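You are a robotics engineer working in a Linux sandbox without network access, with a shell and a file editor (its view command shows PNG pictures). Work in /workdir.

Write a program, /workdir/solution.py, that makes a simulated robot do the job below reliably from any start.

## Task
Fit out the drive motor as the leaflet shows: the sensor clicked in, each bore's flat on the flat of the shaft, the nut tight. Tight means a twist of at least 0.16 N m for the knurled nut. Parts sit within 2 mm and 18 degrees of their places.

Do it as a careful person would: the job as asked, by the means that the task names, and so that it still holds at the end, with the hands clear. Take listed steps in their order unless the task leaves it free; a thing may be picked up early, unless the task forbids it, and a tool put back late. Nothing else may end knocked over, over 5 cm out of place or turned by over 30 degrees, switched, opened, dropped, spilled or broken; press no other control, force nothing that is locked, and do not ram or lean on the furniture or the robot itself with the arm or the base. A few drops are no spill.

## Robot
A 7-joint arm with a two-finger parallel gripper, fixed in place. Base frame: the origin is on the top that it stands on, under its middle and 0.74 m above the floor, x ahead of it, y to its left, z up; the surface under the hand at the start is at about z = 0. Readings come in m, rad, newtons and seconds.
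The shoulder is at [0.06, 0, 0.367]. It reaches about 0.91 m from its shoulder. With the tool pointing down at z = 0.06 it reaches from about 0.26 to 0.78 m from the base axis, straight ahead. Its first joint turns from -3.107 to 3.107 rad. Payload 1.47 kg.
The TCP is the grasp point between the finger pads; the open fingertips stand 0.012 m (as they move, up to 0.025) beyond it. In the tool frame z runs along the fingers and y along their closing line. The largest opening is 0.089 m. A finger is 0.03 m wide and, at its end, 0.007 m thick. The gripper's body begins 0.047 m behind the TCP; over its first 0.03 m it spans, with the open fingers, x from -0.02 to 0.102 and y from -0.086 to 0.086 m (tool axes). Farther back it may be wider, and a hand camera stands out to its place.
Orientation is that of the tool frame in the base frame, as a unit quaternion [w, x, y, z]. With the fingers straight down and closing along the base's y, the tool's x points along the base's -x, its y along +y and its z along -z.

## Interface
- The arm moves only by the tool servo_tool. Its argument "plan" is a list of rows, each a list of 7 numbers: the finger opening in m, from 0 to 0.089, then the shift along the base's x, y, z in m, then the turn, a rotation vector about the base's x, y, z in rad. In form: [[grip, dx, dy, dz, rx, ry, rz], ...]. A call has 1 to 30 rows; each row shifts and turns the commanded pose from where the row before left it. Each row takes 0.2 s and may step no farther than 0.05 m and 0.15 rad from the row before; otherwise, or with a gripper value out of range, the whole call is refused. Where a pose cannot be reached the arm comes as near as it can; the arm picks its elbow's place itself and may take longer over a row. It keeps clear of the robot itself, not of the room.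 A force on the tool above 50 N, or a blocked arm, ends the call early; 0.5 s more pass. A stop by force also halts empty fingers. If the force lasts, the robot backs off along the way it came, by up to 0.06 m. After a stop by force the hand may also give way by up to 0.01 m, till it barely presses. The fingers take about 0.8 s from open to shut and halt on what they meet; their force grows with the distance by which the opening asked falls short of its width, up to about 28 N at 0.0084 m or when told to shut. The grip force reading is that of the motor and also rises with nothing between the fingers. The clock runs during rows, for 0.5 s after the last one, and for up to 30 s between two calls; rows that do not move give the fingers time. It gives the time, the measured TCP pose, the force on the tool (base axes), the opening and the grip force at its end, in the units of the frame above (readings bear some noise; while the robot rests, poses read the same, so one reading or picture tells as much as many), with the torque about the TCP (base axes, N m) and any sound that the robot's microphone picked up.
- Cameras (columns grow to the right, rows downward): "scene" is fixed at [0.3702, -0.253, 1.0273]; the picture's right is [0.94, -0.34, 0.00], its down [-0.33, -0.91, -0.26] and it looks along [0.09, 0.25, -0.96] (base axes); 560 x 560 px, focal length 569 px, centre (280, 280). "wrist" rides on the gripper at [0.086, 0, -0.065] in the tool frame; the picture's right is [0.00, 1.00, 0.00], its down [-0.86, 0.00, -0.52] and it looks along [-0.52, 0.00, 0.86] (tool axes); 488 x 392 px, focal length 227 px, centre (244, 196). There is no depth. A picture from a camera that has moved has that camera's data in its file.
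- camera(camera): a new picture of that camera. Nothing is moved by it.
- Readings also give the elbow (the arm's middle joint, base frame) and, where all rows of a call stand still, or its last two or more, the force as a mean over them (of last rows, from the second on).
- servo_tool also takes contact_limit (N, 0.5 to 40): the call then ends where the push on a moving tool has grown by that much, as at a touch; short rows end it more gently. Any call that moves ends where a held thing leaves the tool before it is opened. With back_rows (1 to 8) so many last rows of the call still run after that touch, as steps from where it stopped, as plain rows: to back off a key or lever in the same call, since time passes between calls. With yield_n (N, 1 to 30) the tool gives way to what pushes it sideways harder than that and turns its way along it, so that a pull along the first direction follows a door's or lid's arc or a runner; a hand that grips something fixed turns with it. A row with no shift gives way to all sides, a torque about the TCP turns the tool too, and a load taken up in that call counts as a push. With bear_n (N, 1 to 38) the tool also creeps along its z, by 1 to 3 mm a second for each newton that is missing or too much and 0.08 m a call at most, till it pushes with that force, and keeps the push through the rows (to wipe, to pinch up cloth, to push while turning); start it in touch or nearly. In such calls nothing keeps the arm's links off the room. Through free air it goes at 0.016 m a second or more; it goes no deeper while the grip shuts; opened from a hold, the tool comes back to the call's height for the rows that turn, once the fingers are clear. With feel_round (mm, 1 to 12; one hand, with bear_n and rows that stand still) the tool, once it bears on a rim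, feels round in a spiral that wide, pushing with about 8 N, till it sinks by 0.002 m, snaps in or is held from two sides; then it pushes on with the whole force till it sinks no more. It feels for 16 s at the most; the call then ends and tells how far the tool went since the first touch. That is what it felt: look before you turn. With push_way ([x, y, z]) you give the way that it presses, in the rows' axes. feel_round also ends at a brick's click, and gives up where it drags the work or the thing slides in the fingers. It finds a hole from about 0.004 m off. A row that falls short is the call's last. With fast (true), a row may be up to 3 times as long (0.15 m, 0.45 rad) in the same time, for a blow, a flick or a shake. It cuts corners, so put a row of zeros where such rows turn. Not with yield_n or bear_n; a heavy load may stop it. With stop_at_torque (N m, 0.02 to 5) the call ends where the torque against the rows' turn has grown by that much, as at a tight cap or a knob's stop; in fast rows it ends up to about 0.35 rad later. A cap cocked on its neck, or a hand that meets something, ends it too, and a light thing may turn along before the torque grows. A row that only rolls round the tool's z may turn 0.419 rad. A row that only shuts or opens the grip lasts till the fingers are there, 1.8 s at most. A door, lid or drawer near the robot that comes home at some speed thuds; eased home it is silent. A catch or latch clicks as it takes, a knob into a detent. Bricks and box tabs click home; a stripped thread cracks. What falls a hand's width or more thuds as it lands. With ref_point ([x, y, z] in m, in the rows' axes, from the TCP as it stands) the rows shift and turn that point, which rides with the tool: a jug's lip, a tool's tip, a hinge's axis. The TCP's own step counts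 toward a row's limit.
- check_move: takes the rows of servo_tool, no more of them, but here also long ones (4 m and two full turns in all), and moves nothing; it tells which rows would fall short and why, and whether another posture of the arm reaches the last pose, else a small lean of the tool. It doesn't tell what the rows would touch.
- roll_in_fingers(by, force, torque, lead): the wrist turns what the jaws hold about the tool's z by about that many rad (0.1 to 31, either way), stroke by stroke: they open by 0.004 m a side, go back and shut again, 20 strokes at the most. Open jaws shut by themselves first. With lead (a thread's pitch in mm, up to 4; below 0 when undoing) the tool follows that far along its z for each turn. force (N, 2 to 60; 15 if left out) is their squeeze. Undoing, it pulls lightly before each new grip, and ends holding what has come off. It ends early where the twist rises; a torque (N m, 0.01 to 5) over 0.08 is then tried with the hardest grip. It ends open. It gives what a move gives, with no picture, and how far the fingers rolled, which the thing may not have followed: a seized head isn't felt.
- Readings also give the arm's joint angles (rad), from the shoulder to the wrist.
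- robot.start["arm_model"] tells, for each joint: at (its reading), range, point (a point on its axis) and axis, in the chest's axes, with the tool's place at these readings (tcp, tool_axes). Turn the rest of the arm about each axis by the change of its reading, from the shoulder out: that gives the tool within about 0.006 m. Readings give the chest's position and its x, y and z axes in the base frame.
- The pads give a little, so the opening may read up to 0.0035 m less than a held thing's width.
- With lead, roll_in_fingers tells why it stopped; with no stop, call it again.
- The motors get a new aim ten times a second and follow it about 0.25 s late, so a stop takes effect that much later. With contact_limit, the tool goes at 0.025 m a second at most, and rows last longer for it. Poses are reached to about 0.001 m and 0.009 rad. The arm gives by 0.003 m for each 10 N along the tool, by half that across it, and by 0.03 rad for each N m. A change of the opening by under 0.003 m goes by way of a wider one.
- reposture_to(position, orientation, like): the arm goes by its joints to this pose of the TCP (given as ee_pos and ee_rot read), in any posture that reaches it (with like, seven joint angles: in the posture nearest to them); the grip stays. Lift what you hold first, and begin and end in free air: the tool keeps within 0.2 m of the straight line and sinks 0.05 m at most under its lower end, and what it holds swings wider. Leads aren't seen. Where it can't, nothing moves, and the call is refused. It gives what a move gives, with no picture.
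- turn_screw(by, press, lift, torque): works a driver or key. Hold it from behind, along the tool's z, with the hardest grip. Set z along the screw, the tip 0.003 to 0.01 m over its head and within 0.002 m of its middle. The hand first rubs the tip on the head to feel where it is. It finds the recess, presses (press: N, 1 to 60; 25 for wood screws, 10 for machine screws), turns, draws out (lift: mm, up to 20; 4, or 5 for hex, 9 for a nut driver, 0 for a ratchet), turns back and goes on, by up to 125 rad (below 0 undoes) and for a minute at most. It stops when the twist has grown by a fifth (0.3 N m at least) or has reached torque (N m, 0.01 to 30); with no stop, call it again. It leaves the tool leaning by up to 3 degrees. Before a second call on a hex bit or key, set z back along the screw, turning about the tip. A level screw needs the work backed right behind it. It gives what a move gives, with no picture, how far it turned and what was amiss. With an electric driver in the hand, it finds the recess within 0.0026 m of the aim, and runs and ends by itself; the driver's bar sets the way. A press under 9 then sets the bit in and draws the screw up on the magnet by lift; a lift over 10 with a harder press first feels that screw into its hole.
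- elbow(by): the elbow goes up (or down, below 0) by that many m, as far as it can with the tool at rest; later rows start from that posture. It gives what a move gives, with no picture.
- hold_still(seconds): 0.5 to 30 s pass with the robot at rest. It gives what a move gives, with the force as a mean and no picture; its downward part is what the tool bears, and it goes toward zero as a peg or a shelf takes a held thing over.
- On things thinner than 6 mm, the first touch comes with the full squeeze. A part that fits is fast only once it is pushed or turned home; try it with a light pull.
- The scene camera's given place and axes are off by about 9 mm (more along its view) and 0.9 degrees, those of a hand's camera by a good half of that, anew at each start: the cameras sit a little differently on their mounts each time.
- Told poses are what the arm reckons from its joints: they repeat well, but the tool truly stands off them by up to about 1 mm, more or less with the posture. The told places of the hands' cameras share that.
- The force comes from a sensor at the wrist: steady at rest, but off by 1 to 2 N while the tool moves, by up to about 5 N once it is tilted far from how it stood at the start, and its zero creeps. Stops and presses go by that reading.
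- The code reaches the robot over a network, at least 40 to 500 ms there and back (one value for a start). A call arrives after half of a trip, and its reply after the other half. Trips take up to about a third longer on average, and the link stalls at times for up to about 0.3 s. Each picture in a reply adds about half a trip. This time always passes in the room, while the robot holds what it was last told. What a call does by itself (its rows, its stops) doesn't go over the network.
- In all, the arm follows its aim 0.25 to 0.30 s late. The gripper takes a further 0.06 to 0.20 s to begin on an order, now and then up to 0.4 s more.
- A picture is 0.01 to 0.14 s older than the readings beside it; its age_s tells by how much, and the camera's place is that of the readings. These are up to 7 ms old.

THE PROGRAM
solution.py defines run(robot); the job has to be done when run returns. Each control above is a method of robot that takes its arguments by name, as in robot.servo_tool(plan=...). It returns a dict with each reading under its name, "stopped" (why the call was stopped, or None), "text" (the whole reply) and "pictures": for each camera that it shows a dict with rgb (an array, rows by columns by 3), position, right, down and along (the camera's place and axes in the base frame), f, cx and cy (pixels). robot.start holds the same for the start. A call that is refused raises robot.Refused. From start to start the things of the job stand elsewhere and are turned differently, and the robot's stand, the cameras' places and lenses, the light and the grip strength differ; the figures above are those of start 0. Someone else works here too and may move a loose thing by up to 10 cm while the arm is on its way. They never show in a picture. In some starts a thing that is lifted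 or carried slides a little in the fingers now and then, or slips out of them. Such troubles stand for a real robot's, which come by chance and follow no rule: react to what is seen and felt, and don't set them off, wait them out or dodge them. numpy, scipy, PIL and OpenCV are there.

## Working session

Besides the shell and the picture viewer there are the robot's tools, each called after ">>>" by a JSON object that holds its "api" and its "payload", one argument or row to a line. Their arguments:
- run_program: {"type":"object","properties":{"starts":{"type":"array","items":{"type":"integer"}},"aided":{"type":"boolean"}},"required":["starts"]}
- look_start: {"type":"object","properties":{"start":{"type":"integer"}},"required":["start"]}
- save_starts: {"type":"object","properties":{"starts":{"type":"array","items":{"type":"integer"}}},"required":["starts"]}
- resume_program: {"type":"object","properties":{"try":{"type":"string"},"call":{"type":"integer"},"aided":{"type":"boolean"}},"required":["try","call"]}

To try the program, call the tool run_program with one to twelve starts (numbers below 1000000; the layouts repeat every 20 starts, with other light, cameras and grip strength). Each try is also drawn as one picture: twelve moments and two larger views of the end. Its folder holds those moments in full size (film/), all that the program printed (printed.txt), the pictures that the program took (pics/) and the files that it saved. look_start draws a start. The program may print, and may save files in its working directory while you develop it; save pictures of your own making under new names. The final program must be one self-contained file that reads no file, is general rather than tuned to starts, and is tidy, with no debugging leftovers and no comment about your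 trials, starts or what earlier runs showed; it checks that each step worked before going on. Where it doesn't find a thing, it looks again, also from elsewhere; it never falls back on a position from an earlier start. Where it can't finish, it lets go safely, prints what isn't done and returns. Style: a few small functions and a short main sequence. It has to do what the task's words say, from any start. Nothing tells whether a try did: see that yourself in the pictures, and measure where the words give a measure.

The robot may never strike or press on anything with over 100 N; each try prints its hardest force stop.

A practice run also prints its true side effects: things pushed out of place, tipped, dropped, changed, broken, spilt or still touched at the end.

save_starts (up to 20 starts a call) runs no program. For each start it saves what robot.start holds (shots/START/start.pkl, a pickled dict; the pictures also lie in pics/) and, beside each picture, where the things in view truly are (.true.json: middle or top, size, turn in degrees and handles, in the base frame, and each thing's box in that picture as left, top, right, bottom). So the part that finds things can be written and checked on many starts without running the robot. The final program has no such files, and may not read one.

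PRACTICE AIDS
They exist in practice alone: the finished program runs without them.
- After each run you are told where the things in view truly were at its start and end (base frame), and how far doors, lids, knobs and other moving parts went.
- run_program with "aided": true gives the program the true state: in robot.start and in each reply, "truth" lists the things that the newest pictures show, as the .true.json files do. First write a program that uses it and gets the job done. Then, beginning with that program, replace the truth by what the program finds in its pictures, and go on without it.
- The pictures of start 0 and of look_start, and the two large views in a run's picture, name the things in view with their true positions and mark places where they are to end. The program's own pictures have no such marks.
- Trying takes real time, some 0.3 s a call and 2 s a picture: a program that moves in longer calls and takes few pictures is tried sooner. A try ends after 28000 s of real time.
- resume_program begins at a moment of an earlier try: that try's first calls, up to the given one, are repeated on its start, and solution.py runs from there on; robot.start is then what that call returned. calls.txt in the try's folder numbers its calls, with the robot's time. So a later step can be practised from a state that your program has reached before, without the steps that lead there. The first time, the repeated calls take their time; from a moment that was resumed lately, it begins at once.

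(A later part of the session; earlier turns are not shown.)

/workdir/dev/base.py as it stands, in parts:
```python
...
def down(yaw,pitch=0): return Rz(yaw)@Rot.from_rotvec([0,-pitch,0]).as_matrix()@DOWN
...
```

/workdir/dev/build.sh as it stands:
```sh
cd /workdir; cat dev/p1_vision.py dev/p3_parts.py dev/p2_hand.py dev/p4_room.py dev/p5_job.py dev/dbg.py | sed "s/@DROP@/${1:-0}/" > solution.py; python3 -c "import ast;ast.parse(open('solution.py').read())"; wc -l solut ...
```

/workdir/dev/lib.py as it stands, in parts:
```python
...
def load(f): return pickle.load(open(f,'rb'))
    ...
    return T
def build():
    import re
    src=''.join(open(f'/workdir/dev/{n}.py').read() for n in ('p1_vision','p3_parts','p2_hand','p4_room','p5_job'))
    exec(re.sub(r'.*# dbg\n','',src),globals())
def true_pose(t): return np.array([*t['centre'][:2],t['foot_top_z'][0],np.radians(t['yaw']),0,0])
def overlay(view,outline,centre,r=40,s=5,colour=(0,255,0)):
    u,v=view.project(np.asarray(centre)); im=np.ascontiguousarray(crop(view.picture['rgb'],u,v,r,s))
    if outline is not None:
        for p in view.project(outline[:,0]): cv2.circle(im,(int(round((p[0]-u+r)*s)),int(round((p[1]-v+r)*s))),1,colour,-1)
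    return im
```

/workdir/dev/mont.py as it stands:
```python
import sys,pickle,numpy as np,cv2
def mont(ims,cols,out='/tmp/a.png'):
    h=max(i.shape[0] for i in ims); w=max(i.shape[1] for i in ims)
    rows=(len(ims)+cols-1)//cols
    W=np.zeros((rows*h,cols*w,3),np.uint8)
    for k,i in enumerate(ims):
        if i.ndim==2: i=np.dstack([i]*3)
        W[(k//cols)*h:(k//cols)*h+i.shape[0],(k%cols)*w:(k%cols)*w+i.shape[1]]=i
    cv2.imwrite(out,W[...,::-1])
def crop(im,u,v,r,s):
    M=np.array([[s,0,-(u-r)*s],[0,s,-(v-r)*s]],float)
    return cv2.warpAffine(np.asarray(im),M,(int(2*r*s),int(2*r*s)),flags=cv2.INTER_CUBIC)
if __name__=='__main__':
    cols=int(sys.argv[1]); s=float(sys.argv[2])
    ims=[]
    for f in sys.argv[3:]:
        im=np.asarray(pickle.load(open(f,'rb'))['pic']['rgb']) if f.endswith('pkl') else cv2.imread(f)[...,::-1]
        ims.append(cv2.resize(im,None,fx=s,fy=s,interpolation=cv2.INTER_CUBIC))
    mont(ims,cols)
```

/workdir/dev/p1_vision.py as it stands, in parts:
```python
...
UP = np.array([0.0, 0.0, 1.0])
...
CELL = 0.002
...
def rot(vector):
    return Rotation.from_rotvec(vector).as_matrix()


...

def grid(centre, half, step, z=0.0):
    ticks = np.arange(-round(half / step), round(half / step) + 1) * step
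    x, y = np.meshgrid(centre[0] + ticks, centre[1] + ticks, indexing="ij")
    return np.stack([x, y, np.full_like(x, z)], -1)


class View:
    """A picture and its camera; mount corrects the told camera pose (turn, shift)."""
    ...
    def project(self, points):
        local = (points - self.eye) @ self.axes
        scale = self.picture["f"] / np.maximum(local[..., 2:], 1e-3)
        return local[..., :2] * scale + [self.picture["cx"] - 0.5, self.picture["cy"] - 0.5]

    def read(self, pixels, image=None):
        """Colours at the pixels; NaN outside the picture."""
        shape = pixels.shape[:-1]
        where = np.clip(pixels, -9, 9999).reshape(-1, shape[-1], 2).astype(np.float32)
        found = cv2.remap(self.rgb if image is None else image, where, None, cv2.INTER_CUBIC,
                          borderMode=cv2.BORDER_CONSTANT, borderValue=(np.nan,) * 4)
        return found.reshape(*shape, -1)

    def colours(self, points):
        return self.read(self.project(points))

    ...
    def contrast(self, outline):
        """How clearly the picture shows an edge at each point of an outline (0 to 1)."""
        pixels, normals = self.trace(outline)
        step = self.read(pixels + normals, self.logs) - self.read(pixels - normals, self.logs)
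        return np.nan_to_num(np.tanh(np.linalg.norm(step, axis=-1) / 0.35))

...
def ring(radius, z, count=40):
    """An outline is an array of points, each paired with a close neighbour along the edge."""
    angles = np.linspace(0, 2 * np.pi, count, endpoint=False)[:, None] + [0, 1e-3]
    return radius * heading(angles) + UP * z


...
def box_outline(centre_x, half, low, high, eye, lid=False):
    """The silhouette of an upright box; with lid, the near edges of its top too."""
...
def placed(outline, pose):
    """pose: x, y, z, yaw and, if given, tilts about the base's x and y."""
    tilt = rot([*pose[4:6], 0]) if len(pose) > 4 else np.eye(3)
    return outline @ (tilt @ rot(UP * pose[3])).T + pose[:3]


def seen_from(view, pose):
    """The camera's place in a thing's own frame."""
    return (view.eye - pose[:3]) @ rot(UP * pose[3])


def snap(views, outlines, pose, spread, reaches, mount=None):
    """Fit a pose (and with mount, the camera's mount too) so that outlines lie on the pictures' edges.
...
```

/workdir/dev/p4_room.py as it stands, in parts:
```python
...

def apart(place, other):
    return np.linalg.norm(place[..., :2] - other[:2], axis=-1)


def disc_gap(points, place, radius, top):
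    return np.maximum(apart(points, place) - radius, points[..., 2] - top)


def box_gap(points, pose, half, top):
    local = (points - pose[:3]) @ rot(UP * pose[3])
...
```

```bash
cd /workdir && mkdir -p dev/old2 && cp dev/p*.py dev/dbg.py dev/old2/ && cat > dev/p3_parts.py <<'E'


# rim, deck: outer radius and its height; hub: gripped radius; tip: fingertips over the part's foot;
# lean: most that the hand may lean while fitting it; entry, seat: height of its foot on the motor
# once lowered and at the end; tone: its look against the table; half: half length and width, if it
# is not round from above; askew: it does not stand the right way up.
Part = namedtuple("Part", "name rim deck hub height bore keyed tip lean entry seat tone half askew", defaults=(None, False))
SENSOR, SPACER, DISC, FAN, FLYWHEEL, PULLEY, WASHER, NUT = PARTS = (
    Part("speed sensor", 0.0095, 0.023, 0.008, 0.023, 0, False, 0.012, 0.0, 0.085, 0.085, (-0.54, -0.38, 0.86), (0.006, 0.008)),
    Part("shaft spacer", 0.0098, 0.010, 0.0098, 0.010, 0.006, False, 0.002, 0.1, 0.088, 0.088, (-0.05, 0.2, -0.08)),
    Part("magnet disc", 0.0211, 0.003, 0.0118, 0.013, 0.006, True, 0.0055, 0.1, 0.098, 0.098, (-0.54, 0.89, -0.41)),
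    Part("cooling fan", 0.039, 0.002, 0.0118, 0.020, 0.006, True, 0.013, 0.1, 0.111, 0.111, (0.23, 0.2, -0.07)),
    Part("iron flywheel", 0.0435, 0.013, 0.0148, 0.024, 0.006, True, 0.0155, 0.1, 0.131, 0.131, (0.1, 0.26, -0.1)),
    Part("belt pulley", 0.0148, 0.020, 0.0148, 0.020, 0.006, True, 0.004, 0.1, 0.155, 0.155, (-0.1, -0.61, 0.11)),
    Part("thrust washer", 0.0128, 0.004, 0.0128, 0.004, 0.0041, False, -0.002, 0.3, 0.177, 0.175, (-1.2, 0.23, -0.11)),
    Part("knurled nut", 0.0146, 0.014, 0.0146, 0.014, 0.0039, False, 0.002, 0.0, 0.186, 0.1795, (0.28, 0.23, -0.1)))
FLAT_Y, DOT_Z, WASHER_STAND = -0.0046, 0.0165, 0.012
Thing = namedtuple("Thing", "place radius likeness")


def spot_things(view):
    """Small things that stand on bare table, each with its likeness (0 to 1) to every part."""
    floor = grid(view.eye, 0.56, CELL, 0.01)
    tone, bare = view.read(view.project(floor), view.tone)[..., :3], view.bare(floor)
    depth = distance_to(bare, CELL)
    smooth, things = cv2.GaussianBlur(depth, (0, 0), 1.5), []
    for i, j in np.argwhere((smooth == maximum_filter(smooth, 7)) & (depth > 0.004) & (depth < 0.06)):
        near = np.s_[max(i - 40, 0):i + 41, max(j - 40, 0):j + 41]
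        away = apart(floor[near], floor[i, j])
        radius = depth[near][away < 1.5 * CELL].max()
        free = bare[near][(away > radius + 0.004) & (away < radius + 0.012)].mean()
        colour = np.median(tone[near][away < 0.9 * radius], 0)
        misfits = [np.r_[(colour - part.tone) / [0.35, 0.1, 0.1] / (1 + abs(np.array(part.tone))),
                         (radius - part.rim - 0.0005) / 0.0025, (1 - free) / 0.25] for part in PARTS]
        likeness = np.exp(-0.5 * (np.array(misfits) ** 2).sum(1))
        if likeness.max() > 0.01 and np.isfinite(tone[near][away < radius + 0.004]).all():
            things.append(Thing(floor[i, j] * [1, 1, 0], radius, dict(zip(PARTS, likeness))))
    return things


def signs_of(view, part, places):
    """How much a picture speaks for the part (0 to 1) at each place of a grid, on any ground."""
    if part is SENSOR:
        red = view.read(view.project(places + UP * 0.008), view.tone)[..., 2] > 0.5
        return cv2.GaussianBlur(red.astype(np.float32), (0, 0), 4)
    outline = part_outline(part, view.eye)[::2]
    return np.array([view.contrast(outline + row[:, None, None]).mean(1) for row in places])


def part_outline(part, eye):
    if not part.bore:
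        return box_outline(0, part.half, 0, part.height, eye, lid=True)
    if part.half:
        near = np.copysign(part.half[0], eye[0])
        ends = np.vstack([ring(part.hub, near, 32), ring(part.bore, near, 16), ring(part.hub, -near, 32)[3:14]])
        return np.roll(ends, 1, -1) + UP * part.hub
    bore = ring(part.bore, part.height, 32)
    if part.keyed:
        bore[..., 1] = np.maximum(bore[..., 1], FLAT_Y)
    rim = [ring(part.rim, part.deck, 32)] if part.rim > part.hub else []
    return np.vstack([ring(part.hub, part.height, 32), bore, *rim])


def find_flat(view, part, pose):
    """The yaw at which the paint mark and the bore's flat show best, and how clear that mark is."""
    yaws = np.radians(np.arange(360))

    def logs(xs, ys):
        spots = np.array([[x, y, part.height] for x in xs for y in ys])
        points = np.array([placed(spots, np.r_[pose[:3], yaw]) for yaw in yaws])
        return view.read(view.project(points), view.logs).mean(1)

    along = (-0.007, -0.008, -0.009, -0.010)
    mark, left, right = (logs(xs, along) for xs in ((-0.0006, 0, 0.0006), (-0.003,), (0.003,)))
    ridge = np.sqrt(np.maximum(((mark - left) * (mark - right)).sum(1), 0))
    flat = logs((-0.002, -0.001, 0.001, 0.002), (-0.0051,)).mean(1)
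    best = np.nan_to_num(ridge + 0.5 * flat).argmax()
    return yaws[best], ridge[best]


def level(reach):
    """A search over a level surface: the shifts to try, and the doubt in each number of a pose."""
    return grid([0, 0], reach, 0.0007).reshape(-1, 3), np.array([0.003, 0.003, 1e-6, 1e-4])


def plumb(low, high, play=1e-6):
    """The same for a search up and down."""
    return np.arange(low, high, 0.0005)[:, None] * UP, np.array([play, play, 0.003, 1e-4])


def fit_part(view, part, guess, search, turns=(0.0,)):
    """A part's pose (foot and yaw) near a guess, and the quality of the fit (0 to 1)."""
    shifts, spread = search
    poses = [guess + [0, 0, 0, turn] for turn in turns]
    scores = [view.contrast(placed(part_outline(part, seen_from(view, pose)), pose) + shifts[:, None, None]).mean(1)
              for pose in poses]
    turn, shift = np.unravel_index(np.argmax(scores), np.shape(scores))
    pose, spread = poses[turn] + np.r_[shifts[shift], 0], spread + [0, 0, 0, 0.2 * (len(turns) > 1)]
    for reaches in ((2,), (1.5, 1.5)):
        pose, quality = snap([view], [part_outline(part, seen_from(view, pose))], pose, spread, reaches)
        if part.keyed:
            pose[3] = find_flat(view, part, pose)[0]
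    return pose, quality


def on_its_side(part):
    """The shapes that a part has when it lies on its side."""
    if part is SENSOR:
        sizes = [part.half, part.half[::-1]]
    else:
        sizes = [(part.hub, part.hub)] if part in (SPACER, PULLEY, NUT) else []
    return [part._replace(half=(part.height / 2, y), height=2 * z, keyed=False, tip=0.001, askew=True) for y, z in sizes]


def upside_down(view, part, pose):
    """Whether the sensor's dot is at its low end, or the pulley's paint mark is missing."""
    if part is SENSOR:
        x = np.copysign(part.half[0], seen_from(view, pose)[0])
        high, low = view.colours(placed(np.array([[x, 0, DOT_Z], [x, 0, part.height - DOT_Z]]), pose))[:, 0]
        return low < 0.7 * high
    return part is PULLEY and find_flat(view, part, pose)[1] < 0.3


def recognise(view, part, guess):
    """The shape of a part as it rests near a guess, its pose and the quality of the fit."""
    def fit(shape):
        return shape, *fit_part(view, shape, guess, level(0.014), np.arange(-1.5, 1.6, 0.1) if shape.half else (0.0,))

    fits = [fit(part)]
    if fits[0][2] < 0.7:
        fits += map(fit, on_its_side(part))
    shape, pose, quality = max(fits, key=lambda found: found[2] - 0.1 * found[0].askew)
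    return shape._replace(askew=True) if upside_down(view, shape, pose) else shape, pose, quality
E
python3 - <<'E'
s=open('dev/p1_vision.py').read()
s=s.replace('''    """pose: x, y, z, yaw and, if given, tilts about the base's x and y."""
    tilt = rot([*pose[4:6], 0]) if len(pose) > 4 else np.eye(3)
    return outline @ (tilt @ rot(UP * pose[3])).T + pose[:3]
''','''    """A pose is x, y, z and yaw."""
    return outline @ rot(UP * pose[3]).T + pose[:3]
''')
s=s.replace('''def grid(centre''','''def apart(place, other):
    return np.linalg.norm(place[..., :2] - other[:2], axis=-1)


def distance_to(mask, step):
    return step * cv2.distanceTransform((~mask).astype(np.uint8), cv2.DIST_L2, cv2.DIST_MASK_PRECISE)


def grid(centre''')
open('dev/p1_vision.py','w').write(s)
s=open('dev/lib.py').read()
s=s.replace("np.radians(t['yaw']),0,0])","np.radians(t['yaw'])])")
s=s.replace("def build():","def build(names=('p1_vision','p3_parts','p2_hand','p4_room','p5_job')):").replace("for n in ('p1_vision','p3_parts','p2_hand','p4_room','p5_job'))","for n in names)")
open('dev/lib.py','w').write(s)
E
cat > /tmp/a.py <<'E'
exec(open('dev/lib.py').read()); build(('p1_vision','p3_parts'))
from collections import defaultdict
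by={p.name:p for p in PARTS}; ims=[]; R=defaultdict(list); rng=np.random.default_rng(0)
for g in sorted(glob.glob('runs/01[5-8]_*/d_*locate*')):
    d=load(g); part=by[d['part']]; t=d['truth'].get(part.name)
    if part not in (SENSOR,SPACER,PULLEY,NUT) or not t: continue
    if np.linalg.norm(np.array(t['centre'][:2])-d['read']['ee_pos'][:2])>0.035 or t['centre'][2]>0.02: continue
    v=View(d['pic'],d['mount']); guess=np.r_[t['centre'][:2]+rng.normal(0,0.003,2),0,d['yaw']]
    shape,pose,q=recognise(v,part,guess)
    if part is PULLEY: R['mark'].append((round(float(find_flat(v,part,pose)[1]),2),t['tilt']))
    if part is SENSOR and t['tilt']<5:
        x = np.copysign(part.half[0], seen_from(v, pose)[0]); zs=np.arange(0.004,0.022,0.001)
        c=v.colours(placed(np.array([[x,0,z] for z in zs]),pose))[:,0]; R['dot'].append((round(float(zs[c.argmin()]),3),round(float(c.min()/np.median(c)),2),round(float(c[2]/c[12]),2)))
    if shape.askew or t['tilt']>5:
        print(g[5:],part.name,t['tilt'],shape.askew,shape.half,shape.height,round(q,2),((pose[:2]-t['centre'][:2])*1000).round(1))
        ims.append(overlay(v,placed(part_outline(shape,seen_from(v,pose)),pose),t['centre'],r=35,s=3))
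print(sorted(R['mark'])[:8]); a=np.array(R['dot']); print(np.percentile(a,[0,10,25,50,75,100],axis=0))
mont(ims,6,'/tmp/m.png')
E
python3 /tmp/a.py
```

```text
018_start40/d_035_wrist_locate.pkl speed sensor 90 True (0.0115, 0.008) 0.012 0.73 [-0.3 -0.2]
018_start40/d_036_wrist_locate.pkl speed sensor 90 True (0.0115, 0.008) 0.012 0.84 [0.2 0.4]
018_start40/d_049_wrist_locate.pkl shaft spacer 90 True (0.005, 0.0098) 0.0196 0.54 [2.  0.5]
018_start40/d_057_wrist_locate.pkl shaft spacer 90 True (0.005, 0.0098) 0.0196 0.71 [-1.9  1.7]
018_start40/d_065_wrist_locate.pkl shaft spacer 90 True (0.005, 0.0098) 0.0196 0.64 [ 2.8 -0.3]
018_start40/d_154_wrist_locate.pkl belt pulley 180 True None 0.02 0.89 [1.1 0.7]
018_start42/d_042_wrist_locate.pkl shaft spacer 180 False None 0.01 1.0 [ 0.1 -1.6]
018_start43/d_025_wrist_locate.pkl speed sensor 90 True (0.0115, 0.008) 0.012 0.67 [-0.3  0.7]
018_start43/d_026_wrist_locate.pkl speed sensor 90 True (0.0115, 0.008) 0.012 0.84 [0.  0.3]
018_start43/d_034_wrist_locate.pkl speed sensor 90 True (0.0115, 0.008) 0.012 0.73 [-0.1  0.9]
018_start43/d_035_wrist_locate.pkl speed sensor 90 True (0.0115, 0.008) 0.012 0.8 [0.3 0.3]
018_start43/d_187_wrist_locate.pkl knurled nut 180 False None 0.014 1.0 [1.  0.6]
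[(0.04, 180), (0.48, 0), (0.96, 0), (1.31, 0), (1.48, 0), (1.49, 0), (1.58, 0), (1.75, 0)]
[[0.004  0.33   0.73  ]
 [0.013  0.373  1.039 ]
 [0.014  0.4175 1.155 ]
 [0.014  0.52   1.345 ]
 [0.015  0.7875 1.54  ]
 [0.017  0.93   2.28  ]]
```

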